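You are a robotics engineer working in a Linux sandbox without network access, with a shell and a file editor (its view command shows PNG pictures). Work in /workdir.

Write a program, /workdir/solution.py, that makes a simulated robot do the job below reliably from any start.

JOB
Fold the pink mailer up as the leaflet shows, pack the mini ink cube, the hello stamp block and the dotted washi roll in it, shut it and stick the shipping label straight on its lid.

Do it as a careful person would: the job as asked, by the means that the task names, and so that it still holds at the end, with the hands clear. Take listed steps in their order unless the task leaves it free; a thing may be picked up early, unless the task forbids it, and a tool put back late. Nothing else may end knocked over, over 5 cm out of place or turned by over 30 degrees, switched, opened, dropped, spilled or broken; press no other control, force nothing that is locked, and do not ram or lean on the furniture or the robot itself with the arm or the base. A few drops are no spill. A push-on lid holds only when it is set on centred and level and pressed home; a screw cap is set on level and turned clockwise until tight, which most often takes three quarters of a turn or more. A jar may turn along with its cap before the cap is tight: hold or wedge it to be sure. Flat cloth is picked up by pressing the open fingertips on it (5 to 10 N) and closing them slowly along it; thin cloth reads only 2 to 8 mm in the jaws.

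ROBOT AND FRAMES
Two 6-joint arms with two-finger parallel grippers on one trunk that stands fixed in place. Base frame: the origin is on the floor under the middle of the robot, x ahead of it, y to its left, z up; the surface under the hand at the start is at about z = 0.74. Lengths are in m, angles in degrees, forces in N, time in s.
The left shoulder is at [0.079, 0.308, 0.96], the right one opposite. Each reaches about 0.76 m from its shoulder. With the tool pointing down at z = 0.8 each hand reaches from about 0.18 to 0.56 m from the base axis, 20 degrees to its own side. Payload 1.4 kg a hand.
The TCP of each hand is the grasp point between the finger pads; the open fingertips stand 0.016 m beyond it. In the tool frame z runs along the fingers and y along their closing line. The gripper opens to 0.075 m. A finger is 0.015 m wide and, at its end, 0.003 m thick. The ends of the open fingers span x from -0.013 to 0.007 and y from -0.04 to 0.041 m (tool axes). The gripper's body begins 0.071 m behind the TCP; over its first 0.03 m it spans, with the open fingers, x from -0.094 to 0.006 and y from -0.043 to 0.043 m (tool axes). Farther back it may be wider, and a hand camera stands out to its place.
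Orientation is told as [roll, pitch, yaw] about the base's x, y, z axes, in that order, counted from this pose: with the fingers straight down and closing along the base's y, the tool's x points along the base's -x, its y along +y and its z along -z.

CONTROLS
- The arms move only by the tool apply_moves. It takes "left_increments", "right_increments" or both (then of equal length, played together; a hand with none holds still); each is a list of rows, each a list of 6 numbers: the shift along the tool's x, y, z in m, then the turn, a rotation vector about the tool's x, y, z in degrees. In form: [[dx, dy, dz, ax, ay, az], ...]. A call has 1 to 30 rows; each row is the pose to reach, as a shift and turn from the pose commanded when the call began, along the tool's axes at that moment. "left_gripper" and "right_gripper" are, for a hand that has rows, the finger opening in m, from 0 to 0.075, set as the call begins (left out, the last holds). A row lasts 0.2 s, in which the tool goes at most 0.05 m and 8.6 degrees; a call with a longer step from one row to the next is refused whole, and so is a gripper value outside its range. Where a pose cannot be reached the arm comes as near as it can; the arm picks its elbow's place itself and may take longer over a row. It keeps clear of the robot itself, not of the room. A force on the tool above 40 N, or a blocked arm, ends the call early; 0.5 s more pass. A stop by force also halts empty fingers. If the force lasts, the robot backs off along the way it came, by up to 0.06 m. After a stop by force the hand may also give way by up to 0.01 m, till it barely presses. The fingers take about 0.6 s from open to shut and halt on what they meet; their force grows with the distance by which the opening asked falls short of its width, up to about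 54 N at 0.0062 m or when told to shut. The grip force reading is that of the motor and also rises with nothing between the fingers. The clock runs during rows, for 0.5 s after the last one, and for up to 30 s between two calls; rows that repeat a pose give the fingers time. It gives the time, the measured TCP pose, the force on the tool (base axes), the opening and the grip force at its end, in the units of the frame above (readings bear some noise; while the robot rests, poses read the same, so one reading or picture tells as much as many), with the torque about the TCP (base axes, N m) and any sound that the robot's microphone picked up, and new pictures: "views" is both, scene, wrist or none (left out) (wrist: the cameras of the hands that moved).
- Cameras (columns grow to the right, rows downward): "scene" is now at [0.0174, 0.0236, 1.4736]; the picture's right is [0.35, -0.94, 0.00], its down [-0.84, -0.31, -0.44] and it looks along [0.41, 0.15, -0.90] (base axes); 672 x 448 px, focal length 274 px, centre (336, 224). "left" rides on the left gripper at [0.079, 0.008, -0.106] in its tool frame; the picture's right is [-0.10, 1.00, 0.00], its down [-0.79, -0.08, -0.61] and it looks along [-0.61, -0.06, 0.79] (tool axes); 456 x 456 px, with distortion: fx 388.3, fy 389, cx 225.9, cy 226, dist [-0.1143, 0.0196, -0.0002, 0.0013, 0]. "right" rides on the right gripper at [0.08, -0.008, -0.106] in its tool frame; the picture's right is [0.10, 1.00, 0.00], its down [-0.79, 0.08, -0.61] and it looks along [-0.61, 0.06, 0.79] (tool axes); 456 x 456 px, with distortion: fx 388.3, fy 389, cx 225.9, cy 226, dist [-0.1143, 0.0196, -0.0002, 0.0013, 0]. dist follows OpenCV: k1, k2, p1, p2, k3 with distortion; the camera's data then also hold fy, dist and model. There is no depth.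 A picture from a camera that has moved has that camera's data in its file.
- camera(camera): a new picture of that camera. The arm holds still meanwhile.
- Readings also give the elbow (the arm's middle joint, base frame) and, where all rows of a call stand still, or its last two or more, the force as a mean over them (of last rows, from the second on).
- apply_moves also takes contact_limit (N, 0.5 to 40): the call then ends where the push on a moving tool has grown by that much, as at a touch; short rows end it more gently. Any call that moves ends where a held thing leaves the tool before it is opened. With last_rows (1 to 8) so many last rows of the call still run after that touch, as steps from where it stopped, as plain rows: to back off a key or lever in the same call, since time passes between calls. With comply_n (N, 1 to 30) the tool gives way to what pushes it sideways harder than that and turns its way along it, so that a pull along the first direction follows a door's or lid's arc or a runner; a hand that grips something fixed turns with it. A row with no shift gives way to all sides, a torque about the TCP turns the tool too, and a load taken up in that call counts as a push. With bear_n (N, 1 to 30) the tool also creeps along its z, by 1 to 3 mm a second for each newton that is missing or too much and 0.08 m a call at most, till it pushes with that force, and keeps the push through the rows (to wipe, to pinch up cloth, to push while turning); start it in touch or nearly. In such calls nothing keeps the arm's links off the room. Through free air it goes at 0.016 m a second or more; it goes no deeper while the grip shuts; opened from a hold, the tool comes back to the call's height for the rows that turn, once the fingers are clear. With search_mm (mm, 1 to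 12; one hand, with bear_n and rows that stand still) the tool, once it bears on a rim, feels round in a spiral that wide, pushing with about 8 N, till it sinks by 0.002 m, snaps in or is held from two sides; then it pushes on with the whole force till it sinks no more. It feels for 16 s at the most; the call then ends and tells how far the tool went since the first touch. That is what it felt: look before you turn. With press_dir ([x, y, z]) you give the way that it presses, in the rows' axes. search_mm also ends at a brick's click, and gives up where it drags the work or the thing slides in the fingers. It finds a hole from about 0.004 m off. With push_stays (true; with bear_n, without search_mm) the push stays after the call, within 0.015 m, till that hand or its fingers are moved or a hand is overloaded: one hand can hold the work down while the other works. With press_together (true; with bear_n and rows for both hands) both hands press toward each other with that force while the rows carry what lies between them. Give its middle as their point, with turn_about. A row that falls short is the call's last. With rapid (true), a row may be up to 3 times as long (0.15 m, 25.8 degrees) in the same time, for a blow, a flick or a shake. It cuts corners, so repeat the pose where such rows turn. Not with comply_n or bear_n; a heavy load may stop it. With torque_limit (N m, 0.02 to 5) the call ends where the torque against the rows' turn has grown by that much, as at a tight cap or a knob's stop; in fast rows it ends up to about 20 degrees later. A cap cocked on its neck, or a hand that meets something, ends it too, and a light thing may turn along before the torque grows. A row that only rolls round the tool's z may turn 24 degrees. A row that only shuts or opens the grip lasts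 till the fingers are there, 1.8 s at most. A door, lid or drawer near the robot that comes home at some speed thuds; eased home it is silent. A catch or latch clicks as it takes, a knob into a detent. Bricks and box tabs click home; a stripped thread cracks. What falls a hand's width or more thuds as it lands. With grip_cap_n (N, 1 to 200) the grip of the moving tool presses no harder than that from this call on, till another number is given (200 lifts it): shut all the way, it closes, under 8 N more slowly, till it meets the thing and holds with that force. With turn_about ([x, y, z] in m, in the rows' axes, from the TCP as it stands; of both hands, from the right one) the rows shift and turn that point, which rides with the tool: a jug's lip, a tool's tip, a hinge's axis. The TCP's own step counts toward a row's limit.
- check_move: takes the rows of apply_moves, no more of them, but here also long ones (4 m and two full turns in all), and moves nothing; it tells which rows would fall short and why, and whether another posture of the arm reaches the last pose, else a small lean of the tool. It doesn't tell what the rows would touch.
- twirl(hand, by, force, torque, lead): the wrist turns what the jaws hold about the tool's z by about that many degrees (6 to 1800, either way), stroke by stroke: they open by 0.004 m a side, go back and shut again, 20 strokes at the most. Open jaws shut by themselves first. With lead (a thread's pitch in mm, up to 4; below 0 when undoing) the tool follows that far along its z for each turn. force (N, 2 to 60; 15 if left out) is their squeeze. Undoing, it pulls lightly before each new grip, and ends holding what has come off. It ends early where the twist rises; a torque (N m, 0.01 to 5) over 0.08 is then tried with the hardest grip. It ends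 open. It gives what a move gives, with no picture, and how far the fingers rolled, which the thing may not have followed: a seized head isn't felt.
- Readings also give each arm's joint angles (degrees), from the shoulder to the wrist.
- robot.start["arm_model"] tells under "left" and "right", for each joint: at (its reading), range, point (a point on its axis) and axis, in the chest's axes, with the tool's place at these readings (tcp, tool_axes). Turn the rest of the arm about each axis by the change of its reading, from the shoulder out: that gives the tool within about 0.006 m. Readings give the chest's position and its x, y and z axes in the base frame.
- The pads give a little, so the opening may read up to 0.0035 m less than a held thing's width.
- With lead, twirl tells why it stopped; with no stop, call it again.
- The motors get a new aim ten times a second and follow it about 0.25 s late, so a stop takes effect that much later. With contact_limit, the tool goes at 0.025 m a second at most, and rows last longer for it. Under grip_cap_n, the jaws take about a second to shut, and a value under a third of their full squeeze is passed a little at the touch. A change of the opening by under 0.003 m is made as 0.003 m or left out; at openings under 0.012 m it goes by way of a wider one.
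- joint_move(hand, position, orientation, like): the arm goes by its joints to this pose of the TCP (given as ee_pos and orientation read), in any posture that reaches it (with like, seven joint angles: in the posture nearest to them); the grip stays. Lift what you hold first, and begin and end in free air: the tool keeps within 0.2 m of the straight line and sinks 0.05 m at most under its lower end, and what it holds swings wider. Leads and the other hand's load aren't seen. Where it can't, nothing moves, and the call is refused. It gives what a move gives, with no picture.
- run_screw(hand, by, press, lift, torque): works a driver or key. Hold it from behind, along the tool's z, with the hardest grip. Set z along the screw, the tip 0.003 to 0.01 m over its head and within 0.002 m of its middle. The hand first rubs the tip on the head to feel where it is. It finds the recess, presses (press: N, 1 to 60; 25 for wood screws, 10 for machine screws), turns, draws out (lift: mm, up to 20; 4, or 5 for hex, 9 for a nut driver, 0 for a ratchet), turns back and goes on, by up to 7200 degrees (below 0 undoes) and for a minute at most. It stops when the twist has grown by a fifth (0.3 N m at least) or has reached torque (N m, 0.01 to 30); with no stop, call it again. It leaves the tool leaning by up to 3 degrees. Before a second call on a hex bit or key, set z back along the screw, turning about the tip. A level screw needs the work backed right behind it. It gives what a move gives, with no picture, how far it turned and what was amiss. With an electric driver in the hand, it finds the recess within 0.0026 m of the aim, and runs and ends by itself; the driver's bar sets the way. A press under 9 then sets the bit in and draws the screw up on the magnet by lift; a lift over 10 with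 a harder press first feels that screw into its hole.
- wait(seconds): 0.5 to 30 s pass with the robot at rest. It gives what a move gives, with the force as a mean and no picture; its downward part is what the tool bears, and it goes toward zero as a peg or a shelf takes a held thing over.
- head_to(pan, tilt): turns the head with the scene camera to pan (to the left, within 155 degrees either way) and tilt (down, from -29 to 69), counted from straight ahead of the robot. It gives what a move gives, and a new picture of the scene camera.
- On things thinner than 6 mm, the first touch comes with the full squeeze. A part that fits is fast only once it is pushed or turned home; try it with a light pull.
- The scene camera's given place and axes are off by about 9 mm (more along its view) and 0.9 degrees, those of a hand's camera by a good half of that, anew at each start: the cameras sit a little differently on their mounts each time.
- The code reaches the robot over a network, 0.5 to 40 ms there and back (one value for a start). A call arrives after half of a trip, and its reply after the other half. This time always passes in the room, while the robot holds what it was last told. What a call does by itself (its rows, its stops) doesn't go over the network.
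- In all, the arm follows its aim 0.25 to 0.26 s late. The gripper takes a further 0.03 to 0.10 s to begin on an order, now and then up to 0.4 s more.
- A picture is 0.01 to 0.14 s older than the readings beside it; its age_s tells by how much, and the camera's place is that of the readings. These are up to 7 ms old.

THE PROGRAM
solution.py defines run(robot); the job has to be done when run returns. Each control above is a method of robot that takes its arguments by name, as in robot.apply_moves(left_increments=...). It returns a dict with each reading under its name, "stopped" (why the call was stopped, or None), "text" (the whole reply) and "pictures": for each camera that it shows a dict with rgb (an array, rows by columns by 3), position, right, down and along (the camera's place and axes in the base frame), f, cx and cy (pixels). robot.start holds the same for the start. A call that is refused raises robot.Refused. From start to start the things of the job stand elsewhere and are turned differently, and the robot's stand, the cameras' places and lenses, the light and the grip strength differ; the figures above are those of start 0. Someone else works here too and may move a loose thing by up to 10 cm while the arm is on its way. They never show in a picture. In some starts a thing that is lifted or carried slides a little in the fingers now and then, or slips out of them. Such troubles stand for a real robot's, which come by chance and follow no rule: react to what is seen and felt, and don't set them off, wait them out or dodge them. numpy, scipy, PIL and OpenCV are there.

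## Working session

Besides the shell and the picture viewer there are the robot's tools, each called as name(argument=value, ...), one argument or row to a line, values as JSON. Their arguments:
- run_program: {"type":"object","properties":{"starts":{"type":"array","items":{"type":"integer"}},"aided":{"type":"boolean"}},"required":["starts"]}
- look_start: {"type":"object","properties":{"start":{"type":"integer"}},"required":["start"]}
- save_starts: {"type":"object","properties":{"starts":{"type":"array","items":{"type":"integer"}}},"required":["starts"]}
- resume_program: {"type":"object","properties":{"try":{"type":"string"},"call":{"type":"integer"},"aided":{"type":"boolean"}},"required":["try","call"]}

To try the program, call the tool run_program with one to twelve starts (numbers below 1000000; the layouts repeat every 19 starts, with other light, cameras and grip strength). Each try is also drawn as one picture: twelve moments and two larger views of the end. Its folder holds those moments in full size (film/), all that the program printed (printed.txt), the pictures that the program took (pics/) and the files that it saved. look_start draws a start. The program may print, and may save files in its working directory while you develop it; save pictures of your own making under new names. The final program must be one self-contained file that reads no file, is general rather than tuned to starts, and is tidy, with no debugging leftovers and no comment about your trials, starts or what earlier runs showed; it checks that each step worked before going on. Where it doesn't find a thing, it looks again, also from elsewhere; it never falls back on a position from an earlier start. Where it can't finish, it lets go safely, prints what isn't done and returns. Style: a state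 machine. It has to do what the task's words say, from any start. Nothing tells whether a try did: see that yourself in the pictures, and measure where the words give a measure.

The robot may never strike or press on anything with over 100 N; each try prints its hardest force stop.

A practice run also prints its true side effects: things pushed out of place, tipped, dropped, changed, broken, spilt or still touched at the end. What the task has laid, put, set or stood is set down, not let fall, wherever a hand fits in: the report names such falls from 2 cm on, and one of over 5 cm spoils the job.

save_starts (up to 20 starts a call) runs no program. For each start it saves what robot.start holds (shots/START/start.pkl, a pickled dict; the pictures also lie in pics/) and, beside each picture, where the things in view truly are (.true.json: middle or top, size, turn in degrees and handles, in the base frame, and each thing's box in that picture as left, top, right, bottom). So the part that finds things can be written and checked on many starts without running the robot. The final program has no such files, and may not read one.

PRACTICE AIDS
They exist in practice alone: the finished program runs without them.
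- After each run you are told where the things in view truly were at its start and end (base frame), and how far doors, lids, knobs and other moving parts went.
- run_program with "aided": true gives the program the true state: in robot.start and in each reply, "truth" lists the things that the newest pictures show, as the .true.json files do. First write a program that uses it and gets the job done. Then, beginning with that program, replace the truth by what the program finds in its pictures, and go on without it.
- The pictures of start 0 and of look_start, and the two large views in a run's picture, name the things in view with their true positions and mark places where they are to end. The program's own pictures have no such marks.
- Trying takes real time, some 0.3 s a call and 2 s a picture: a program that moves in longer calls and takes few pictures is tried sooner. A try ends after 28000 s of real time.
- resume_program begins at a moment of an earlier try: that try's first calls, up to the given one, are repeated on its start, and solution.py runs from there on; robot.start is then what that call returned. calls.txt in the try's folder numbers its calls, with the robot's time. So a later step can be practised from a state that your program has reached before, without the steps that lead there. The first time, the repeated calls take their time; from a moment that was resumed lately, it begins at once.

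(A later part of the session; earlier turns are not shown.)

```bash
cd /workdir && dev/py - <<'E'
import sys; sys.path.insert(0,'dev')
from ed import *
sub('''    def seat_wall(self):
        press_side_wall(self.worker)
''','''    def seat_wall(self):
        """Presses the tab right into its slot. Once it has clicked, it holds even without that."""
        if self.failures < 3 or not self.body.clicked:
            press_side_wall(self.worker, self.varied(22, 18, 18))
''')
redef("def press_side_wall(", '''def press_side_wall(hand, force):
    press_on(hand, "wall top", [stance((-5, 80.5, 57), 90, (7, 90), at=(6, 0, 0))], 24, force, inward=0.06)
    hand.let_go()


''')
E
dev/py dev/build.py dev until=pack from=118.229:236; grep -n -A6 "def press_side_wall" src/58_strokes.py
```

```text
360:def press_side_wall(hand, force):
361-    press_on(hand, "wall top", [stance((-5, 80.5, 57), 90, (7, 90), at=(6, 0, 0))], 24, force, inward=0.06)
362-    hand.let_go()
363-
364-
365-def fold_tuck_flap(hand):
366-    def pose(flap, out=0):
```

resume_program(
  try="118_start229",
  call=236,
  aided=true,
)

```text
start 229: the program ran to its end; ended at 555 s after 163 calls; force stops 0; side effects: km box front is still touched; picture: runs/120_start229/film.png
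truly, at the start (base frame, m): pink mailer middle [0.352, 0.001, 0.75], turned -89.0 degrees; mini ink cube middle [0.571, 0.204, 0.758], turned 100.0 degrees; pink mailer inside top [0.356, 0.001, 0.752], turned -89.0 degrees; hello stamp block middle [0.514, 0.273, 0.758], turned 81.0 degrees; dotted washi roll middle [0.395, 0.386, 0.757], turned 137.0 degrees; shipping label middle [0.446, -0.313, 0.824], turned -89.0 degrees; pink mailer right front ear middle [0.277, -0.102, 0.75], turned to -0.0 degrees (shut 90.0, open 0.0); pink mailer front wall middle [0.274, 0.0, 0.75], turned to 0.0 degrees (shut 90.0, open 0.0); pink mailer right outer wall middle [0.353, -0.109, 0.75], turned to 0.0 degrees (shut 90.0, open 0.0); pink mailer right wall top middle [0.354, -0.139, 0.75], turned to -0.0 degrees (shut 90.0, open 0.0); pink mailer right inner wall middle [0.354, -0.168, 0.75], turned to -0.0 degrees (shut 90.0, open 0.0); pink mailer left front ear middle [0.274, 0.102, 0.75], turned to -0.0 degrees (shut 90.0, open 0.0); pink mailer right back ear middle [0.43, -0.1, 0.75], turned to 0.0 degrees (shut 90.0, open 0.0); pink mailer back wall middle [0.43, 0.002, 0.75], turned to -0.0 degrees (shut 90.0, open 0.0); green project mat middle [0.427, 0.002, 0.744], turned -89.0 degrees; pink mailer left outer wall middle [0.351, 0.111, 0.75], turned to 0.0 degrees (shut 90.0, open 0.0)
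truly, at the end (base frame, m): pink mailer middle [0.351, 0.003, 0.75], turned -89.0 degrees; mini ink cube middle [0.592, 0.284, 0.758], turned 90.0 degrees; pink mailer inside top [0.355, 0.003, 0.752], turned -89.0 degrees; hello stamp block middle [0.514, 0.273, 0.758], turned 81.0 degrees; shipping label middle [0.447, -0.313, 0.824], turned -89.0 degrees; pink mailer right wall top middle [0.353, -0.077, 0.803], turned to 94.5 degrees (shut 90.0, open 0.0); pink mailer front wall middle [0.3, 0.002, 0.777], turned to 89.9 degrees (shut 90.0, open 0.0); pink mailer left wall top middle [0.35, 0.083, 0.803], turned to 94.0 degrees (shut 90.0, open 0.0); pink mailer left inner wall middle [0.35, 0.079, 0.777], turned to 85.2 degrees (shut 90.0, open 0.0); pink mailer right lid wing middle [0.406, -0.087, 0.854], turned to 0.0 degrees (shut 90.0, open 0.0); pink mailer left outer wall middle [0.35, 0.086, 0.777], turned to 89.5 degrees (shut 90.0, open 0.0); pink mailer right inner wall middle [0.353, -0.074, 0.777], turned to 84.7 degrees (shut 90.0, open 0.0); pink mailer right outer wall middle [0.353, -0.081, 0.777], turned to 89.5 degrees (shut 90.0, open 0.0); pink mailer right back ear middle [0.383, -0.077, 0.776], turned to 89.4 degrees (shut 90.0, open 0.0); pink mailer lid middle [0.404, 0.004, 0.853], turned to 0.4 degrees (shut 90.0, open 0.0); pink mailer back wall middle [0.403, 0.004, 0.777], turned to 89.4 degrees (shut 90.0, open 0.0)
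truly, parts that move: pink mailer right front ear turns from 90 (shut) to 0 (open) degrees: -0 at the start, -0 to 156.5 on the way, 89.4 at the end; pink mailer front wall turns from 90 (shut) to 0 (open) degrees: 0 at the start, 0 to 89.9 on the way, 89.9 at the end; pink mailer right outer wall turns from 90 (shut) to 0 (open) degrees: 0 at the start, 0 to 90.5 on the way, 89.5 at the end; pink mailer right wall top turns from 90 (shut) to 0 (open) degrees: -0 at the start, -0.2 to 98.7 on the way, 94.5 at the end; pink mailer right inner wall turns from 90 (shut) to 0 (open) degrees: -0 at the start, -0 to 110 on the way, 84.7 at the end; pink mailer left front ear turns from 90 (shut) to 0 (open) degrees: -0 at the start, -0 to 90 on the way, 89.4 at the end; pink mailer right back ear turns from 90 (shut) to 0 (open) degrees: 0 at the start, -8.7 to 156.6 on the way, 89.4 at the end; pink mailer back wall turns from 90 (shut) to 0 (open) degrees: -0 at the start, -0 to 89.4 on the way, 89.4 at the end
```

```bash
cd /workdir && grep -A15 "== [0-9]* seat_wall" runs/120_start229/log.txt | grep "press_side\|!!" | cut -c1-150
```

```text
[292] press_side_wall/press_on l[-6 72 65] e[-0.8 -2.3 -0.6] F[0 1 0] g23.8/0 W2/17 
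[296] press_side_wall/press_on l[-6 77 56] e[-1.4 2 -2.1] F[-0 -0 -1] g23.8/0 W4/18 
[297] press_side_wall/press_on l[-7 75 55] e[-2.1 0.3 -2.4] F[0 -1 -21] g23.8/0 W24/17 lt:94 li:85 lfe:90 lbe:90
[298] press_side_wall/let_go l[-6 77 55] e[-0.9 2.3 -3.1] F[-0 -0 1] g23.8/0 W6/20 lfe:89 lbe:89
[299] press_side_wall/let_go l[-5 76 77] e[-0.2 1.4 -0.6] F[-0 -0 0] g23.8/0 W3/20 
[391] press_side_wall/press_on r[-7 -73 65] e[-2.1 1.1 -1.2] F[0 -0 0] g23.8/0 W15/3 :T351,3,1
[395] press_side_wall/press_on r[-6 -75 56] e[-1.3 -0.1 -1.4] F[-0 0 -1] g23.8/0 W13/5 rt:81 ri:98
[396] press_side_wall/press_on r[-7 -72 55] e[-1.6 2.3 -2.9] F[-0 1 -21] g23.8/0 W13/23 rt:94 ri:85 rbe:90
[397] press_side_wall/let_go r[-6 -75 55] e[-0.9 -0.3 -2.5] F[-0 0 1] g23.8/0 W14/6 rbe:89
[398] press_side_wall/let_go r[-6 -75 76] e[-0.9 -0.8 -1.4] F[-0 0 1] g23.8/0 W14/3 
```

```bash
cd /workdir && dev/py - <<'E'
import sys; sys.path.insert(0,'dev')
from ed import *
sub('''self.varied(22, 18, 18))''','''18)''')
sub('''def press_side_wall(hand, force):
    press_on(hand, "wall top", [stance((-5, 80.5, 57), 90, (7, 90), at=(6, 0, 0))], 24, force, inward=0.06)''','''def press_side_wall(hand):
    press_on(hand, "wall top", [stance((-5, 81, 57), 90, (7, 90), at=(6, 0, 0))], 24, 19, inward=0.05)''')
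sub('''press_side_wall(self.worker, 18)''','''press_side_wall(self.worker)''')
sub('''0, 17, inward=0.15)''','''0, 17, inward=0.07)''')
E
grep "^==\|!!\|find [a-z]* [lr]" runs/118_start238/log.txt | sed -n '/pack/,/wing/p' | cut -c1-100; grep -B3 "!! square" runs/118_start22[47]/log.txt | cut -c18-170; sed -n '/^def hand_shape/,$p' src/10_geometry.py; grep -n "BASE_PLATE =" src/*
```

```text
== 478 pack left f0 t=692.6
[490] find purple r [ 294.2 -452.2  -55.8] (array([ 297., -456.,    8.]), -58.0, 0)
== 514 pack left f0 t=743.5
[521] find teal r [ 220.3 -411.6  -44.6] (array([ 220., -417.,    9.]), -45.0, 0)
[541] find teal r [ 395.4 -353.6  -90. ] (array([ 395., -359.,    9.]), 0.0, 0)
== 541 pack left f0 t=781.2
[547] find teal r [ 391.4 -353.   -90.8] (array([ 395., -359.,    9.]), 0.0, 0)
== 571 pack left f0 t=823.1
[578] find tan r [ 217.9 -499.   -89.6] (array([ 219., -505.,    9.]), -90.0, 0)
!! pack: a move was cut short (the arm would meet the robot's body)
== 587 pack left f1 t=853.2
[607] find tan r [ 217.2 -492.8  -89.3] (array([ 217., -499.,    9.]), -89.0, 0)
[627] find tan r [ 391. -352.    0.] (array([ 393., -357.,    9.]), 0.0, 0)
== 627 pack left f0 t=904.3
[633] find tan r [ 389.4 -351.4    0. ] (array([ 393., -357.,    9.]), 0.0, 0)
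== 657 pack left f0 t=946.5
== 662 wing left f0 t=954.8
!! The mailer is folded, packed, shut and labelled.
== 852 END None t=1264.4
/log.txt-[109] drag/feel_into_slot l[1 -48 4] e[1.4 1 0.3] F[-0 -0 -3] g59.4/0 W3/2 :T422,-49,-148
/log.txt-[111] square_up/drag l[99 -28 5] e[8 -16.8 1.3] F[-1 2 -4] g59.2/0 W13/3 lid:0 rt:0 ri:0 :T329,-33,-8
/log.txt-[113] look ls box [323.7 -30.6  -7.9] T329,-33,-8 agr 0.98 17/140 
/log.txt:!! square_up: the left hand cannot reach [342. -90.   4.]

/log.txt-[145] square_up/drag r[-4 -49 3] e[-3 2.8 -0.4] F[0 -0 -2] g60.1/0 W4/3 :T374,120,2
/log.txt-[147] look rs box [383.5 111.2   1.7] T374,120,2 agr 0.87 4/205 
/log.txt-[148] square_up/drag r[-4 -46 3] e[-5.2 5 -0.9] F[1 -1 -2] g60.1/0 W4/4 :T374,120,3
/log.txt:!! square_up: the right hand cannot reach [381.  64.   9.]
src/30_vision.py:13:BASE_PLATE = ((-75, 152), (-425, 425), (55, 146))
```

```bash
cd /workdir && grep -n -A4 "def press_side_wall\|def seat_wall\|def hold_wall_top" src/*.py; sed -n 1,84p src/30_vision.py
```

```text
src/58_strokes.py:22:def hold_wall_top(hand):
src/58_strokes.py-23-    press_on(hand, "wall top", [stance((10, 79, 56.5), 190, (31, 90))], 0, 17, inward=0.07)
src/58_strokes.py-24-
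src/58_strokes.py-25-
src/58_strokes.py-26-def hold_label(hand):
--
src/58_strokes.py:360:def press_side_wall(hand):
src/58_strokes.py-361-    press_on(hand, "wall top", [stance((-5, 81, 57), 90, (7, 90), at=(6, 0, 0))], 24, 19, inward=0.05)
src/58_strokes.py-362-    hand.let_go()
src/58_strokes.py-363-
src/58_strokes.py-364-
--
src/60_job.py:537:    def seat_wall(self):
src/60_job.py-538-        """Presses the tab right into its slot. Once it has clicked, it holds even without that."""
src/60_job.py-539-        if self.failures < 3 or not self.body.clicked:
src/60_job.py-540-            press_side_wall(self.worker)
src/60_job.py-541-        return "pack" if self.helper.angle("outer") > 80 else "change_sides"
# ---------------------------------------------------------------------------------------------
# The robot's own shape, as convex lumps

CAMERA_MOUNT = {
    "left": frame((78.92, 7.38, -121.79), turn((-28.412, -31.349, 91.751))),
    "right": frame((80.97, -7.25, -122.88), turn((-30.532, -27.698, 81.105))),
}
FINGER_LUMPS = (  # x, z and thickness
    ((6, 0, 1.8), (-6, 0, 1.8), (7, -25, 6), (-30, -25, 7)),
    ((7, -25, 6), (-30, -25, 7), (8, -62, 21), (-55, -50, 18), (8, -80, 21), (-55, -80, 24)),
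    ((-55, -50, 18), (-55, -80, 24), (-92, -66, 29), (-92, -80, 29)),
)
BASE_PLATE = ((-75, 152), (-425, 425), (55, 146))


def drum(a, b, radius):
    u = unit(cross(b - a, vec(0.37, 0.59, 0.71)))
    angles = np.arange(0, 360, 36)
    ring = radius * (np.outer(cos(angles), u) + np.outer(sin(angles), cross(unit(b - a), u)))
    return np.vstack([a + ring, b + ring])


def hand_lumps(hand, pose, gap):
    eye = CAMERA_MOUNT[hand][:3, 3] + (2, 0, -8)
    lumps = [[(x, s * (gap / 2 + y), z) for x, z, thick in lump for y in (0, thick)]
             for lump in FINGER_LUMPS for s in (1, -1)]
    lumps += [lattice((-94, 8), (-gap / 2 - 29, gap / 2 + 29), (-74, -88)), lattice((-94, 8), (-44, 44), (-76, -102)),
              drum(vec(-44, 0, -100), vec(-44, 0, -215), 31), lattice((-92, -70), (-16, 16), (-100, -122)),
              eye + lattice((-15, 15), (-12, 12), (-15, 15)), drum(eye, vec(-20, 0, -130), 5)]
    return [place(pose, lump) for lump in lumps]


def arm_drums(hand, chain):
    """Ends and radius of the arm's motors and tubes."""
    p, across = chain.points, chain.axes[2]
    outward = SIDE[hand] * chain.axes[4]
    knuckle = p[2] + 60 * turn(-(90 - FOREARM_BEND) * across) @ chain.ways[2]
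    return [(p[4] + 30 * outward, p[4] + 102 * outward, 33), (p[3] + 10 * outward, p[4] + 10 * outward, 42),
            (p[3] - 45 * across, p[3] + 45 * across, 36), (knuckle, p[3], 40),
            (knuckle - 52 * across, knuckle + 52 * across, 42), (p[2] - 52 * across, p[2] + 52 * across, 42),
            (p[1], p[2], 42)]


def arm_lumps(hand, chain, gap):
    return hand_lumps(hand, chain.pose, gap) + [drum(*part) for part in arm_drums(hand, chain)]


def skin(lumps, step):
    """Points spread over the faces of convex lumps."""
    clouds = []
    for lump in lumps:
        count = int(norm(np.ptp(lump, axis=0)) / step) + 1
        shares = lattice(range(count + 1), range(count + 1)) / count
        shares = np.c_[shares, 1 - shares.sum(axis=1)]
        clouds.append((shares[shares[:, 2] > -1e-9] @ lump[ConvexHull(lump).simplices]).reshape(-1, 3))
    points = np.vstack(clouds)
    return points[np.unique((points / (0.7 * step)).round(), axis=0, return_index=True)[1]]


@functools.cache
def hand_shape(hand, gap):
    """The planes that bound the hand's lumps, where each lump's planes begin, and the lumps' corners."""
    lumps = hand_lumps(hand, np.eye(4), gap)
    planes = [np.unique(ConvexHull(lump).equations.round(5), axis=0) for lump in lumps]
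    return np.vstack(planes), np.cumsum([0] + [len(part) for part in planes[:-1]]), np.vstack(lumps)


def clearance(hand, chain, gap, points):
    """About how far the hand and the forearm are from the nearest of the points, up to 30 mm."""
    planes, firsts, _ = hand_shape(hand, round(gap))
    points = points[norm(points - chain.points[4]) < 260]
    local = place(inverse(chain.pose), points)
    local = local[(np.abs(local - (0, 0, -105)) < (130, 100, 140)).all(axis=1)]
    gaps = np.maximum.reduceat(local @ planes[:, :3].T + planes[:, 3], firsts, axis=1)
    least = gaps.min(initial=30)
    for a, b, radius in arm_drums(hand, chain)[:4]:
        along = (points - a) @ unit(b - a)
        beside = norm(points - a - np.outer(along, unit(b - a))) - radius
        least = np.maximum(np.maximum(-along, along - norm(b - a)), beside).min(initial=least)
    return least


# ---------------------------------------------------------------------------------------------
# Pictures
```

```bash
cd /workdir && wc -l src/*.py && cat dev/build.py && grep -n "def can_carry" -A28 src/*.py | head -80
```

```text
   234 src/10_geometry.py
   123 src/20_mailer.py
   196 src/30_vision.py
   126 src/35_things.py
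   252 src/40_tracker.py
   239 src/50_motion.py
   299 src/55_hand.py
   448 src/58_strokes.py
   755 src/60_job.py
  2672 total
#!/usr/bin/env python3
"""build.py final | lib | dev [until=a,b] [fail=N] [from=RUN:CALL] [exp=FILE]"""
import sys,glob,base64,zlib
src=''.join(open(f).read() for f in sorted(glob.glob('/workdir/src/*.py'))); o=dict(a.split('=') for a in sys.argv[2:])
if sys.argv[1]!='final':
    src+=open('/workdir/dev/harness.py').read()
    open('/workdir/dev/lib.py','w').write(src)
    if sys.argv[1]=='lib': sys.exit()
    ck=None
    if 'from' in o:
        r,c=o['from'].split(':'); ck=base64.b85encode(zlib.compress(open(glob.glob(f'/workdir/runs/{int(r.split(".")[0]):03d}_{"start"+r.split(".")[1] if "." in r else "*"}/c{int(c):04d}.pkl')[0],'rb').read()))
    src+='\nRESUME=%r\nUNTIL=%r\nMAXFAIL=%s\n'%(ck,o.get('until','').split(','),o.get('fail',99))+(open(o['exp']).read() if 'exp' in o else '')
compile(src,'solution.py','exec'); open('/workdir/solution.py','w').write(src.rstrip()+'\n')
src/60_job.py:133:def can_carry(room, hand, item, stops, points):
src/60_job.py-134-    return room.allows(hand, in_steps({hand: stops}, 40, 20)[hand], 2 * item.half[1], points, 5)
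src/60_job.py-135-
src/60_job.py-136-
src/60_job.py-137-def hand_beside(box, spot):
src/60_job.py-138-    return "left" if place(inverse(box), spot)[1] > 0 else "right"
src/60_job.py-139-
src/60_job.py-140-
src/60_job.py-141-def way_into_box(box, hand, item):
src/60_job.py-142-    """The hand's poses that bring a held item from beside the mailer, past its lid, to just above its place in it."""
src/60_job.py-143-    x, y, _ = item.berth[:3, 3]
src/60_job.py-144-    high = min(x - 3, 17)
src/60_job.py-145-    stops = [(max(high, -8), 175 * SIDE[hand], 28), (high, 125 * SIDE[hand], 70), (high, y, 70),
src/60_job.py-146-             (x - 4, y, 26), (x - 3, y, 14), (x, y, CARD + 4)]
src/60_job.py-147-    return [box @ frame(stop) @ item.grasp(0, item.lean) for stop in stops]
src/60_job.py-148-
src/60_job.py-149-
src/60_job.py-150-def packing_grasp(room, hand, item, pose, box, points):
src/60_job.py-151-    """A grasp with which an item that has this pose can go straight into the mailer, or None."""
src/60_job.py-152-    for grasp in grasps(room, hand, item, pose, [item.lean], points):
src/60_job.py-153-        lifted = shifted(pose @ item.grasp(*grasp), 28 * EZ)
src/60_job.py-154-        if can_carry(room, hand, item, [lifted, way_into_box(box, hand, item)[0]], points):
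src/60_job.py-155-            return grasp
src/60_job.py-156-    return None
src/60_job.py-157-
src/60_job.py-158-
src/60_job.py-159-def free_spots(room, item, box, for_folding):
src/60_job.py-160-    """Where on the mat an item could be left; the places that are near it and away from the robot come first."""
src/60_job.py-161-    others = [thing for thing in room.items if thing is not item]
```

```bash
cd /workdir && cat src/60_job.py
```

```text
# ---------------------------------------------------------------------------------------------
# Sliding the blank to where both hands can work on it

BLANK_MIDDLE = frame((38, 0, 0))
FINGER_SPOTS = np.array([(-28, 204, 0), (-28, -204, 0), (-76, 135, 0), (214, 76, 0)])  # where fingers touch the mat
WRIST_SPOTS = np.array([(250, 225, 130), (250, -225, 130), (285, 225, 130)])  # how far out the wrists swing
CAMERA_SPOTS = lattice([-170], (-140, 140), [0])  # how near the robot the hands' cameras come


def work_place(room, angles, slack=18):
    """Where the mailer should lie with such folds. That is where it lies now, unless it does worse there by slack.
    The last of the fingers' and of the wrists' spots belong to raising the lid."""
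    hand, raised = leading_hand(room), angles.get("back", 0) > 10
    fingers, wrists = (spots[:-1 if raised else None] * (1, SIDE[hand], 1) for spots in (FINGER_SPOTS, WRIST_SPOTS))
    bulk = np.vstack([card_points(folded(np.eye(4), angles), ["flap"])[::3], wrists])
    to_mat, (_, mat_y, mat_yaw) = inverse(room.mat), plan_of(room.mat)

    def worth(plans):
        x, y, yaw = plans.T
        ahead, aside, up = place(to_mat, spread_out(bulk, plans)).T
        middle = place(inverse(room.label.pose), spread_out(BLANK_MIDDLE[None, :3, 3], plans))[:, 0]
        nearest = spread_out(CAMERA_SPOTS, plans)[..., 0].min(axis=1)
        lacks = {"leaflet": np.minimum(ahead - LEAFLET_SLOPE * up - LEAFLET_FOOT, 250 - np.abs(aside)).max(axis=0) + 14,
                 "mat": (np.abs(place(to_mat, spread_out(fingers, plans))[..., :2]) - MAT).max(axis=(1, 2)) + 10,
                 "feeder": 250 - norm(middle - np.clip(middle, *np.transpose(FEEDER))),
                 "base": np.maximum((178 - nearest) / 2, 2 * raised * (174 - nearest)),
                 "reach": norm(spread_out(fingers, plans)[:, -1] - SHOULDER[hand]) - 595,
                 "walls": np.abs(place(to_mat, plans * (1, 1, 0))[:, 1]) + 390 - BOOTH_WALLS}
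        return -(4 * np.maximum(list(lacks.values()), 0).sum(axis=0) + 2 * np.abs(wrap(yaw - mat_yaw / 5))
                 + 0.6 * np.abs(x - 355) + 0.2 * np.abs(y - mat_y - 10) + 0.5 * np.maximum(np.abs(y) - 70, 0))

    now = plan_of(room.tracker.box)
    best = best_plan(worth, vec(350, 0, mat_yaw / 5), 160, 4, 0, 1)
    return lying(*(now if np.diff(worth(np.array([now, best])))[0] < slack else best))


def leading_hand(room):
    """The hand that begins the folding: the left one, unless the mat lies far to the right."""
    return "left" if room.mat[1, 3] > -110 else "right"


def in_slot(slot, camera_side, tilt, y=76.7, z=0.8, cant=6):
    """One tip of the open fingers in a slot of the floor, the other a little above the card."""
    finger = 30 * slot * (1 if camera_side else -1)
    return stance((0, slot * y, z + 6 * sin(tilt)), camera_side, (tilt, camera_side + 180), (cant, 90 * slot),
                  at=(0, finger, 0))


def feel_into_slot(room, hand, hook):
    """Slides a fingertip over the slot until it drops in, and returns the push that keeps it there.
    It goes towards the shoulder: the other way, friction wedges the soft arm into the card."""
    body, tracker = room.body, room.tracker
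    outward = unit((tracker.box @ (hook(80) - hook(70)))[:3, 3])
    way = np.sign(outward @ (SHOULDER[hand] - (tracker.box @ hook())[:3, 3]))
    first, last, middle = 76 + way * vec(-5, 12, 3)
    for _ in range(2):
        room.travel(hand, tracker.box @ hook(first, 25), 60)
        room.look([hand])
        if apart(body.goal(hand), tracker.box @ hook(first, 25))[0] < 8:
            break
    body.move(hand, tracker.box @ hook(first, 6), speed=40)
    body.settle(hand)
    body.move(hand, tracker.box @ hook(first, 2), push=-1.5 * EZ)
    down = (np.clip(0.7 * (body.pose(hand)[2, 3] - body.goal(hand)[2, 3]), -1, 3) - 2.2) * EZ
    body.move(hand, tracker.box @ hook(last, 1), speed=10, push=0.7 * way * outward + down + 0.7 * EZ)
    body.move(hand, *(tracker.box @ shifted(hook(middle), x * EX) for x in (6, -6, 0)), speed=20, push=down)
    return down


def drag(room, goal):
    """Takes the blank along by a slot, as far towards the goal as one hand can."""
    body, tracker = room.body, room.tracker
    stops = [tracker.box @ BLANK_MIDDLE, goal @ BLANK_MIDDLE]
    if apart(*stops)[1] > 25:
        stops[1:1] = [frame(stops[1][:3, 3] + (-12, 8, 0), stop[:3, :3]) for stop in stops]
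    path = [stop @ inverse(BLANK_MIDDLE) for stop in stops[:1] + in_steps({"blank": stops}, 25, 12)["blank"]]
    reached, hand, hook = 1, None, None
    for name in sorted(HANDS, key=lambda name: -SIDE[name] * goal[1, 3]):
        points = room.obstacles(name)
        points = points[points[:, 2] > 6]
        for tilt, camera_side, slot in itertools.product((0, 9, 18), (180, 0), (SIDE[name], -SIDE[name])):
            pose = in_slot(slot, camera_side, tilt, z=8)
            count = len(list(itertools.takewhile(lambda stop: room.allows(name, [stop @ pose], 60, points, 8), path)))
            if count > reached:
                reached, hand, hook = count, name, functools.partial(in_slot, slot, camera_side, tilt)
    require(hand, "no hand can take the mailer along")
    down = feel_into_slot(room, hand, hook)
    aim = end = path[reached - 1]
    body.move(hand, *(stop @ hook() for stop in path[:reached]), speed=45, push=down)
    for _ in range(4):
        tracker.put_box(*plan_of(end), 20, 15)
        room.look([hand])
        lost = apart(body.pose(hand), tracker.box @ hook())[0] > 18
        if lost or norm(vec(*apart(end, tracker.box)) / (4, 1.5)) < 1:
            break
        aim = blend(tracker.box, end, 0.9) @ inverse(tracker.box) @ aim
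        body.move(hand, aim @ hook(), speed=25, push=down)
    eased = lying(*plan_of(body.pose(hand) @ inverse(hook())))
    body.move(hand, *(eased @ hook(77.5, z, cant) for z, cant in ((1, 6), (3, 0), (14, -10), (36, -10))), speed=40)


# ---------------------------------------------------------------------------------------------
# Carrying the things to pack

GRIP_ON_ITEMS = 14.0
LEANS = (10, -12, 35, -28)


def gap_for(item):
    return 2 * item.half[1] + 18


def is_packed(item, box):
    return (np.abs(place(inverse(box), item.pose[:3, 3])[:2]) < (42, 66)).all()


def in_the_way(item, spot, box):
    """Whether an item at a spot lies where the card or the hands pass low during the folding."""
    local = np.abs(place(inverse(box), spot)[:2] - [(-20, 0), (100, 0)])
    return norm(np.maximum(local - [(70, 240), (215, 212)], 0)).min() < item.radius


def grasps(room, hand, item, pose, leans, points):
    """The grasps, as (side, lean), with which a hand can take or leave an item that has a pose."""
    sides = sorted(range(0, 360, item.symmetry), key=lambda side: abs(wrap(plan_of(pose)[2] + side)))
    for lean, side in itertools.product(leans, sides):
        grasp = pose @ item.grasp(side, lean)
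        if all(room.allows(hand, [shifted(grasp, up * EZ)], gap, points, 8)
               for up, gap in ((4, gap_for(item)), (36, OPEN))):
            yield side, lean


def can_carry(room, hand, item, stops, points):
    return room.allows(hand, in_steps({hand: stops}, 40, 20)[hand], 2 * item.half[1], points, 5)


def hand_beside(box, spot):
    return "left" if place(inverse(box), spot)[1] > 0 else "right"


def way_into_box(box, hand, item):
    """The hand's poses that bring a held item from beside the mailer, past its lid, to just above its place in it."""
    x, y, _ = item.berth[:3, 3]
    high = min(x - 3, 17)
    stops = [(max(high, -8), 175 * SIDE[hand], 28), (high, 125 * SIDE[hand], 70), (high, y, 70),
             (x - 4, y, 26), (x - 3, y, 14), (x, y, CARD + 4)]
    return [box @ frame(stop) @ item.grasp(0, item.lean) for stop in stops]


def packing_grasp(room, hand, item, pose, box, points):
    """A grasp with which an item that has this pose can go straight into the mailer, or None."""
    for grasp in grasps(room, hand, item, pose, [item.lean], points):
        lifted = shifted(pose @ item.grasp(*grasp), 28 * EZ)
        if can_carry(room, hand, item, [lifted, way_into_box(box, hand, item)[0]], points):
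            return grasp
    return None


def free_spots(room, item, box, for_folding):
    """Where on the mat an item could be left; the places that are near it and away from the robot come first."""
    others = [thing for thing in room.items if thing is not item]
    card = card_points(room.tracker.panels())
    spots = [spot for spot in place(room.mat, lattice(range(-170, 171, 20), range(-372, 373, 12), [0]))
             if not (for_folding and in_the_way(item, spot + 8 * unit(box[:3, 3] - spot), box))
             and norm(card - spot).min() > item.radius + 15
             and all(norm(spot - thing.pose[:3, 3]) > item.radius + thing.radius + 22 for thing in others)]
    return sorted(spots, key=lambda spot: norm(spot - item.pose[:3, 3]) + 2 * max(0, 400 - spot[0]))[:120:3]


def parking(room, item, box, spots):
    """A hand, a grasp and a free pose to which they can bring an item, best one fit to pack it from; or None."""
    points = {hand: room.obstacles(hand, item) for hand in HANDS}
    picks = {hand: list(grasps(room, hand, item, item.pose, LEANS, points[hand])) for hand in HANDS}
    yaws = (0, -45, 45, 90)[:1 + item.symmetry // 60]
    for (packable, twist), spot, yaw in itertools.product(((True, 120), (False, 175)), spots, yaws):
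        pose, hand = lying(*spot[:2], yaw), hand_beside(box, spot)
        if not picks[hand] or packable and not packing_grasp(room, hand, item, pose, box, points[hand]):
            continue
        for (side, lean), pick in itertools.product(grasps(room, hand, item, pose, LEANS, points[hand]), picks[hand]):
            stops = [shifted(stop, 25 * EZ) for stop in (item.pose @ item.grasp(*pick), pose @ item.grasp(side, lean))]
            if pick[1] == lean and apart(*stops)[1] < twist and can_carry(room, hand, item, stops, points[hand]):
                return hand, pick, pose @ lying(0, 0, side - pick[0])
    return None


def tugging(room, item, spots):
    """A hand, its pose round an item that allows no proper grasp, and a free way along the mat."""
    here = item.pose[:3, 3]
    for hand in sorted(HANDS, key=lambda hand: -SIDE[hand] * here[1]):
        points = room.obstacles(hand, item)
        low = points[points[:, 2] < item.height + 5, None, :2]
        ways = [way for way in (unit(spot - here) * np.clip(norm(spot - here), 50, 110) for spot in spots)
                if norm(low - (here + np.outer((0.5, 0.75, 1), way))[:, :2]).min() > item.radius]
        headings = sorted(range(-180, 180, 15), key=abs)
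        for way, short, lean, heading in itertools.product(ways[::15], (0, 6, 12), (10, -12, -32), headings):
            pose = lying(*here[:2], heading) @ frame(short * EX) @ item.grasp(0, lean)
            stops = [shifted(pose, 4 * EZ), shifted(pose, way + 4 * EZ), pose @ frame(-45 * EZ)]
            if room.allows(hand, stops, OPEN, points, 7):
                return hand, pose, way
    raise Trouble(f"there is no way to put the {item.name} aside")


def pick(room, hand, item, grasp):
    """Takes hold of an item, after looking once more where it is. Returns by how much the hand is off the grasp."""
    body = room.body
    planned = item.pose @ item.grasp(*grasp)
    room.travel(hand, shifted(planned, 36 * EZ), OPEN)
    require(room.sees(item, body.view(hand)), f"the {item.name} is not where it was")
    pose = min((item.pose @ item.grasp(side, grasp[1]) for side in range(0, 360, item.symmetry)),
               key=lambda pose: apart(pose, planned)[1])
    if item.symmetry < 90:
        pose[:3, :3] = planned[:3, :3]
    require((np.array(apart(pose, planned)) < (14, 12)).all(), f"the {item.name} has been moved")
    body.move(hand, shifted(pose, 22 * EZ), gap=gap_for(item))
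    body.move(hand, pose, speed=40)
    body.settle(hand)
    body.grip(hand, 0, grip_cap_n=GRIP_ON_ITEMS)
    room.load, miss = (hand, item, pose), place(inverse(pose), body.pose(hand)[:3, 3])
    carry(room, shifted(pose, 8 * EZ))
    return frame(miss * (1, 0, 1))


def carry(room, *poses, speed=70.0):
    hand, item, _ = room.load
    for pose in poses:
        room.body.move(hand, pose, speed=speed)
        require(is_held(room), f"the {item.name} is not in the fingers")


def is_held(room):
    hand, item, _ = room.load
    return abs(room.body.gap(hand) - 2 * item.half[1]) < 6


def put_down(room, rise):
    """Lowers the held item the last 4 mm, until it stands, and leaves it."""
    (hand, item, _), body = room.load, room.body
    body.settle(hand)
    pose = shifted(body.goal(hand), -4 * EZ)
    body.move(hand, pose, speed=20, push=-1.5 * EZ)
    body.move(hand, pose)
    body.grip(hand, 2 * item.half[1] + 7)
    room.load = None
    body.move(hand, shifted(pose, 22 * EZ), speed=40)
    body.move(hand, shifted(pose, rise))
    body.arms[hand].in_step = False


def open_and_rise(room):
    hand, room.load = room.load[0], None
    room.body.grip(hand, min(room.body.gap(hand) + 12, OPEN))
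    room.body.move(hand, shifted(room.body.goal(hand), 40 * EZ))
    room.body.arms[hand].in_step = False


def put_back(room):
    """Returns the item to where it was taken, if it is still in the fingers."""
    hand, _, home = room.load
    if is_held(room):
        here = room.body.pose(hand)
        height = max(here[2, 3], 85 if apart(here, home)[0] > 60 else 0, home[2, 3] + 4)
        carry(room, *(shifted(pose, (height - pose[2, 3]) * EZ) for pose in (here, home)), shifted(home, 4 * EZ))
        put_down(room, 40 * EZ)
    else:
        open_and_rise(room)


def tug(room, item, hand, pose, way):
    """Catches an item between the wide open fingers, however it is turned, and draws it along the mat."""
    body, was = room.body, item.pose[:3, 3]
    room.travel(hand, pose @ frame(-45 * EZ), OPEN)
    room.sees(item, body.view(hand))
    require(norm(item.pose[:3, 3] - was) < 14, f"the {item.name} has been moved")
    pose = shifted(pose, pose[:3, 1] * (pose[:3, 1] @ (item.pose[:3, 3] - was)))
    body.move(hand, pose, speed=40)
    body.grip(hand, 0, grip_cap_n=GRIP_ON_ITEMS)
    room.load = hand, item, pose
    body.move(hand, shifted(pose, way), speed=50)
    open_and_rise(room)
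    return shifted(item.pose, way)


def transfer(room, item, hand, grasp, pose):
    pick(room, hand, item, grasp)
    start, end = room.body.goal(hand), pose @ item.grasp(*grasp)
    line = np.linspace(item.pose[:3, 3], pose[:3, 3], 20)
    crowded = any(norm(line - thing.pose[:3, 3]).min() < 85 for thing in room.items if thing is not item)
    rise = 25 if crowded else 9
    carry(room, shifted(start, (rise - 8) * EZ), shifted(end, rise * EZ), shifted(end, 4 * EZ))
    put_down(room, 40 * EZ)
    return pose


def put_aside(room, item, box, for_folding):
    spots = free_spots(room, item, box, for_folding)
    plan = parking(room, item, box, spots)
    bring, (hand, *how) = (transfer, plan) if plan else (tug, tugging(room, item, spots))
< truncated lines 298-389 >
... looked at from afar."""
        *_, name = bent
        self.measure(**bent)
        if self.angle(name) < least:
            self.worker.stand_by()
            self.measure(**bent)
        require(self.angle(name) >= least, f"the {self.crease(name)} fold does not hold")

    def park(self):
        for hand in self.hands.values():
            hand.park()

    # -- getting ready

    def survey(self):
        room, tracker = self.room, self.tracker
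        self.body.note(self.robot.head_to(pan=self.varied(0, -25, 25), tilt=64))
        room.find_mat()
        self.body.swing(room.parked)
        view = room.find_mat()
        tracker.find_box(view, plan_of(room.mat), 240, 180)
        tracker.loosen(30, 3)
        tracker.update([view])
        require(tracker.agreement() > 0.6, "the mailer is not in sight")
        for thing in (room.label, *room.items):
            if not room.sees(thing, view):
                room.search(thing)
            room.furnish()
        return "calibrate"

    def calibrate(self):
        """Learns the arms' and the cameras' errors by looking at the blank's corners from many sides."""
        room, tracker = self.room, self.tracker
        corners = [(x, s * y, 0) for x, y in ((-100, 85), (-54, 120), (54, 120), (104, 90), (200, 72)) for s in (1, -1)]
        self.park()
        for hand in HANDS:
            handy = vec(330, tracker.box[1, 3] + 100 * SIDE[hand], 0)
            targets = sorted(place(tracker.box, corners), key=lambda corner: norm(corner - handy))
            sights = (room.vantage(hand, place(tracker.box, (x, 0, 0)), *bearing)
                      for x in (20, 75) for bearing in BEARINGS[::-1])
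            views = list(itertools.islice(filter(None, sights), 2))
            for count, (*bearing, distance) in enumerate(BEARINGS, self.failures):
                sights = (room.vantage(hand, target, *bearing, distance + farther)
                          for farther in (0, 50) for target in [targets[count % 3]] + targets)
                views += itertools.islice(filter(None, sights), 1)
            require(len(views) >= 6, f"the {hand} camera cannot get near the mailer")
            tips = find_fingertips(views)
            require(tips is not None, f"the {hand} camera does not show its fingertips")
            tracker.fit_fingertips(views[0], tips)
            tracker.update(views, (60, 40, 25, 12, 7, 4, 3))
            require(tracker.agreement() > 0.63, f"the {hand} camera's pictures do not agree")
            room.park(hand)
        room.look([])
        view = room.find_mat()
        for thing in (room.label, *room.items):
            room.sees(thing, view)
        room.furnish()
        return "make_room"

    def make_room(self):
        room = self.room
        box = work_place(room, {})
        for item in sorted(room.items, key=lambda item: -norm(item.pose[:3, 3] - box[:3, 3])):
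            if in_the_way(item, item.pose[:3, 3], box):
                room.search(item)
                put_aside(room, item, box, for_folding=True)
                return "make_room"
        if self.worker.name != leading_hand(room):
            self.swap_roles()
        return "square_up"

    def square_up(self):
        for attempt in range(4):
            goal = work_place(self.room, self.tracker.angles, 18 + 6 * attempt + 24 * self.failures)
            if max(apart(goal, self.tracker.box)) < 1:
                return "stand_ear" if "raise_lid" in self.history else "raise_lid"
            self.park()
            drag(self.room, goal)
            self.park()
            self.room.look([])
        raise Trouble("the mailer does not come to lie square")

    # -- folding the tray

    def raise_lid(self):
        hold_floor_middle(self.helper)
        if self.angle("back") < 10:
            pry_lid(self.worker, self.varied(4.7, 4, 5.5, 3.5))
            self.measure(back=17)
        swing_lid(self.worker, 78)
        self.confirm(22, back=33)
        return "square_up"

    def stand_ear(self):
        hold_floor(self.helper)
        if self.angle("front ear") < 12:
            pry_front_ear(self.worker, self.varied(5, 6, 4.5, 7))
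            self.confirm(12, front_ear=30)
        stand_front_ear(self.worker)
        self.confirm(68, front_ear=88)
        return "lift_front"

    def lift_front(self):
        hold_floor(self.helper)
        lift_front_wall(self.worker)
        self.confirm(24, front=38)
        return "stand_back"

    def stand_back(self):
        self.worker.stand_by()
        hold_side_flap(self.helper)
        harder = min(self.failures, 3) if self.angle("back") > 60 else 0
        bend_back_wall_over(self.worker, 149 + harder, 9 + harder)
        self.confirm(80 - self.failures, back=88)
        return "first_back_ear"

    def first_back_ear(self):
        hold_side_flap(self.helper)
        tuck_back_ear(self.worker, 157)
        self.confirm(TUCKED, back=75, back_ear=92)
        if self.angle("back") < 85:
            swing_lid(self.worker, 97)
            self.measure(back=88)
        return "stand_front"

    def stand_front(self):
        hold_side_wall(self.worker)
        raise_front_wall(self.helper)
        self.tracker.expect("front", 89, 1.5)
        return "side_wall"

    def side_wall(self):
        hand = self.worker
        hold_front_wall(self.helper)
        if hand.angle("top") < 12:
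            curl_side_flap(hand, self.varied(5, 6, 4.5, 7))
            self.confirm(12, top=28)
        raise_side_wall(hand)
        hand.expect(SPRUNG_SIDE)
        roll_side_wall(hand)
        click_side_wall(hand)
        if self.body.clicked:
            hand.expect(LOCKED_SIDE)
        self.confirm(80, outer=hand.angle("outer"))
        self.tracker.lock({f"{hand.name} {crease}": angle for crease, angle in LOCKED_SIDE.items()})
        self.tracker.lock({"front": 89.5, "back": 89.5})
        return "seat_wall"

    def seat_wall(self):
        """Presses the tab right into its slot. Once it has clicked, it holds even without that."""
        if self.failures < 3 or not self.body.clicked:
            press_side_wall(self.worker)
        return "pack" if self.helper.angle("outer") > 80 else "change_sides"

    def change_sides(self):
        self.helper.stand_by()
        self.swap_roles()
        return "other_ears"

    def other_ears(self):
        hold_front_wall(self.helper)
        if self.angle("back ear") < TUCKED:
            tuck_back_ear(self.worker, self.varied(147, 150, 153))
            self.confirm(TUCKED, back_ear=92)
        if self.angle("front ear") < TUCKED:
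            tuck_front_ear(self.worker, self.varied(154, 157, 160))
            self.confirm(TUCKED, front_ear=92)
        return "side_wall"

    # -- packing

    def pack(self):
        room = self.room
        self.park()
        view = room.look([])[0]
        for item in room.items:
            if not room.sees(item, view) and not is_packed(item, self.tracker.box):
                room.search(item)
        loose = [item for item in room.items if not is_packed(item, self.tracker.box)]
        if not loose:
            return "wing"
        item, box = loose[0], self.tracker.box
        hand = hand_beside(box, item.pose[:3, 3])
        grasp = packing_grasp(room, hand, item, item.pose, box, room.obstacles(hand, item))
        if not grasp:
            put_aside(room, item, box, for_folding=False)
            return "pack"
        off_grasp = pick(room, hand, item, grasp)
        carry(room, shifted(self.body.goal(hand), 20 * EZ), *way_into_box(box, hand, item)[:2])
        room.look([hand])
        carry(room, *(pose @ off_grasp for pose in way_into_box(self.tracker.box, hand, item)[2:]), speed=50)
        put_down(room, self.tracker.box[:3, :3] @ (-8, 0, 75))
        item.pose = self.tracker.box @ item.berth
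        return "pack"

    # -- shutting

    def wing(self):
        self.worker.stand_by()
        hold_front_wall(self.helper)
        fold_wing(self.worker)
        self.confirm(78, wing=91)
        if self.helper.angle("wing") > 70:
            return "tuck_flap"
        self.swap_roles()
        return "wing"

    def tuck_flap(self):
        hold_front_wall(self.helper)
        fold_tuck_flap(self.worker)
        self.confirm(30, flap=45)
        return "make_elbow_room"

    def make_elbow_room(self):
        """Slides the mailer, while its front wall can still be held, to where the label can be laid on it."""
        away = vec(8, *vec(-4, -3) * SIDE[labelling_hand(self.room)])
        places = [lying(*plan_of(self.tracker.box) + steps * away) for steps in range(-1, 10)]
        fit = list(itertools.islice((box for box in places if label_style(self.room, box)), 3))
        if fit and fit[0] is not places[0]:
            self.worker.park()
            hold_front_wall(self.helper)
            slide_tray(self.helper, fit[-1])
            require(apart(self.tracker.box, fit[-1])[0] < 15, "the mailer did not come along")
        return "shut"

    def look_at_lid(self):
        self.worker.stand_by()
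        self.tracker.expect("flap", 89, 1)
        self.measure(lid=91)
        if self.angle("lid") < FLAP_INSIDE:
            self.tracker.expect("flap", 50, 3)

    def shut(self):
        hand = self.worker
        if self.failures:
            self.look_at_lid()
        hold_wall_top(self.helper)
        if self.angle("lid") > FLAP_INSIDE:
            hand.approach(on_lid(55), 52)
        else:
            if self.angle("lid") > 33:
                open_lid(hand)
                self.measure(lid=20)
            steer_lid(hand, self.varied(1, 2, 2.6, 1.6, 2.2, 2.8))
        press_lid(hand)
        self.look_at_lid()
        require(self.angle("lid") > 86, "the lid does not stay shut")
        self.tracker.lock({"back": 91, "lid": 91, "flap": 89, "left wing": 90, "right wing": 90})
        return "take_label"

    # -- labelling

    def take_label(self):
        room, body, label, name = self.room, self.body, self.room.label, labelling_hand(self.room)
        self.worker, self.helper = self.hands[name], self.hands[OTHER[name]]
        self.worker.let_go()
        self.helper.stand_by()
        self.style = label_style(room, self.tracker.box)
        require(self.style, "the label is out of reach")
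        pose = functools.partial(at_feeder, label, self.style)
        room.travel(name, pose(-37, 62), 30)
        require(room.sees(label, body.view(name)), "the label is not on its feeder")
        body.move(name, pose(-19, 20), pose(-11, 0))
        body.settle(name)
        body.move(name, pose(2, -1), pose(2, 6), speed=20)
        body.move(name, pose(0, 3), gap=16)
        body.move(name, pose(-2, 2), gap=0, grip_cap_n=15)
        body.grip(name, 0)
        body.move(name, pose(1, 15), pose(11, 35), pose(16, 55), pose(11, 80), speed=30)
        body.swing({name: self.tracker.box @ laying(self.style, 53, 50)}, speed=80)
        require(not room.sees(label, body.view("scene")), "the label has stayed on its feeder")
        return "lay_label"

    def lay_label(self):
        body, name, style = self.body, self.worker.name, self.style
        for up in (16, 5):
            self.room.look()
            body.move(name, self.tracker.box @ laying(style, 53, up), speed=40)
            body.settle(name)
        body.move(name, *(self.tracker.box @ laying(style, slope) for slope in (48, 35, 20, 10)), speed=30)
        return "leave_label"

    def leave_label(self):
        """The label sticks to the lower finger, so it is held down while that is drawn away."""
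        body, name, style, box = self.body, self.worker.name, self.style, self.tracker.box
        away = box @ laying(style, 10, 0, 52, 10)
        if apart(body.pose(name), away)[0] > 20:
            hold_label(self.helper)
            if body.gap(name) < 5:
                body.move(name, box @ laying(style, 10, gap=10), gap=10)
            body.move(name, box @ laying(style, 10, -2, 22, 10), away, speed=20)
        require(apart(body.pose(name), away)[0] < 20, "the label does not come off the finger")
        body.arms[name].in_step = False
        return "press_label"

    def press_label(self):
        hand = self.worker

        def pose(x, y, up):
            return stance((LABEL_PLACE + (x, y, up)) * (1, SIDE[hand.name], 1), 180, (18, 90))

        self.helper.stand_by()
        hand.approach(pose(31, 0, 25))
        for x, y in itertools.product(np.linspace(32, -32, 6), (0, 17, -17)):
            hand.stroke([pose(x, y, up) for up in (8, 0, 0, 0, 0, 11)], np.outer((0, -1, -7, -7, 0, 0), EZ))
        hand.by(0, 0, 40)
        return "finish"

    def finish(self):
        self.park()
        view, wanted = self.room.look([])[0], self.tracker.box @ frame(LABEL_PLACE)
        pink = redness(view.colours(0.8))

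        def contrast(plans):
            inner, outer = (place(wanted, spread_out(self.room.label.outline(grow, -2), plans)) for grow in (-2.5, 2.5))
            return np.tanh(20 * (view.read(pink, outer) - view.read(pink, inner))).mean(axis=1)

        plan = best_plan(contrast, np.zeros(3), 24, 1.5, 15, 1)
        require(contrast(plan[None])[0] > 0.4, "the label is not on the lid")
        require(norm(plan[:2]) < 14 and abs(plan[2]) < 7, "the label is not straight in its place")
        return "done"

    def done(self):
        print("The mailer is folded, packed, shut and labelled.")

    # -- when a step fails

    def recover(self):
        """Frees the hands. A front wall that nothing else holds up yet is kept for the next try."""
        if self.room.load:
            put_back(self.room)
        if self.state not in ("lay_label", "leave_label"):
            self.worker.back_off()
        if self.state in ("raise_lid", "stand_back"):
            self.worker.stand_by()
            self.measure(back=self.angle("back"))
        if self.state == "side_wall" and self.helper.holds == "pinch":
            pinch_wall(self.helper)
        else:
            self.helper.back_off()

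    def give_up(self):
        for action in (self.recover, self.worker.back_off, self.helper.back_off, self.park):
            with contextlib.suppress(*self.mishaps):
                action()
        print("Not done:", ", ".join(part for state, part in self.PARTS.items() if state not in self.history))

    def step(self):
        self.history.append(self.state)
        try:
            require(self.history.count(self.state) <= self.VISITS, "this is getting nowhere")
            if self.failures:
                self.recover()
            self.state, self.failures = getattr(self, self.state)(), 0
            self.room.keep_from_base(0)
        except self.mishaps as trouble:
            print(f"{self.state}: {trouble}")
            self.room.keep_from_base(self.room.shyness + 7 * ("robot's body" in str(trouble)))
            self.failures += 1
            if self.failures == self.TRIES:
                self.state, self.failures = "give_up", 0


def run(robot):
    job = Job(robot)
    while job.state:
        job.step()
```

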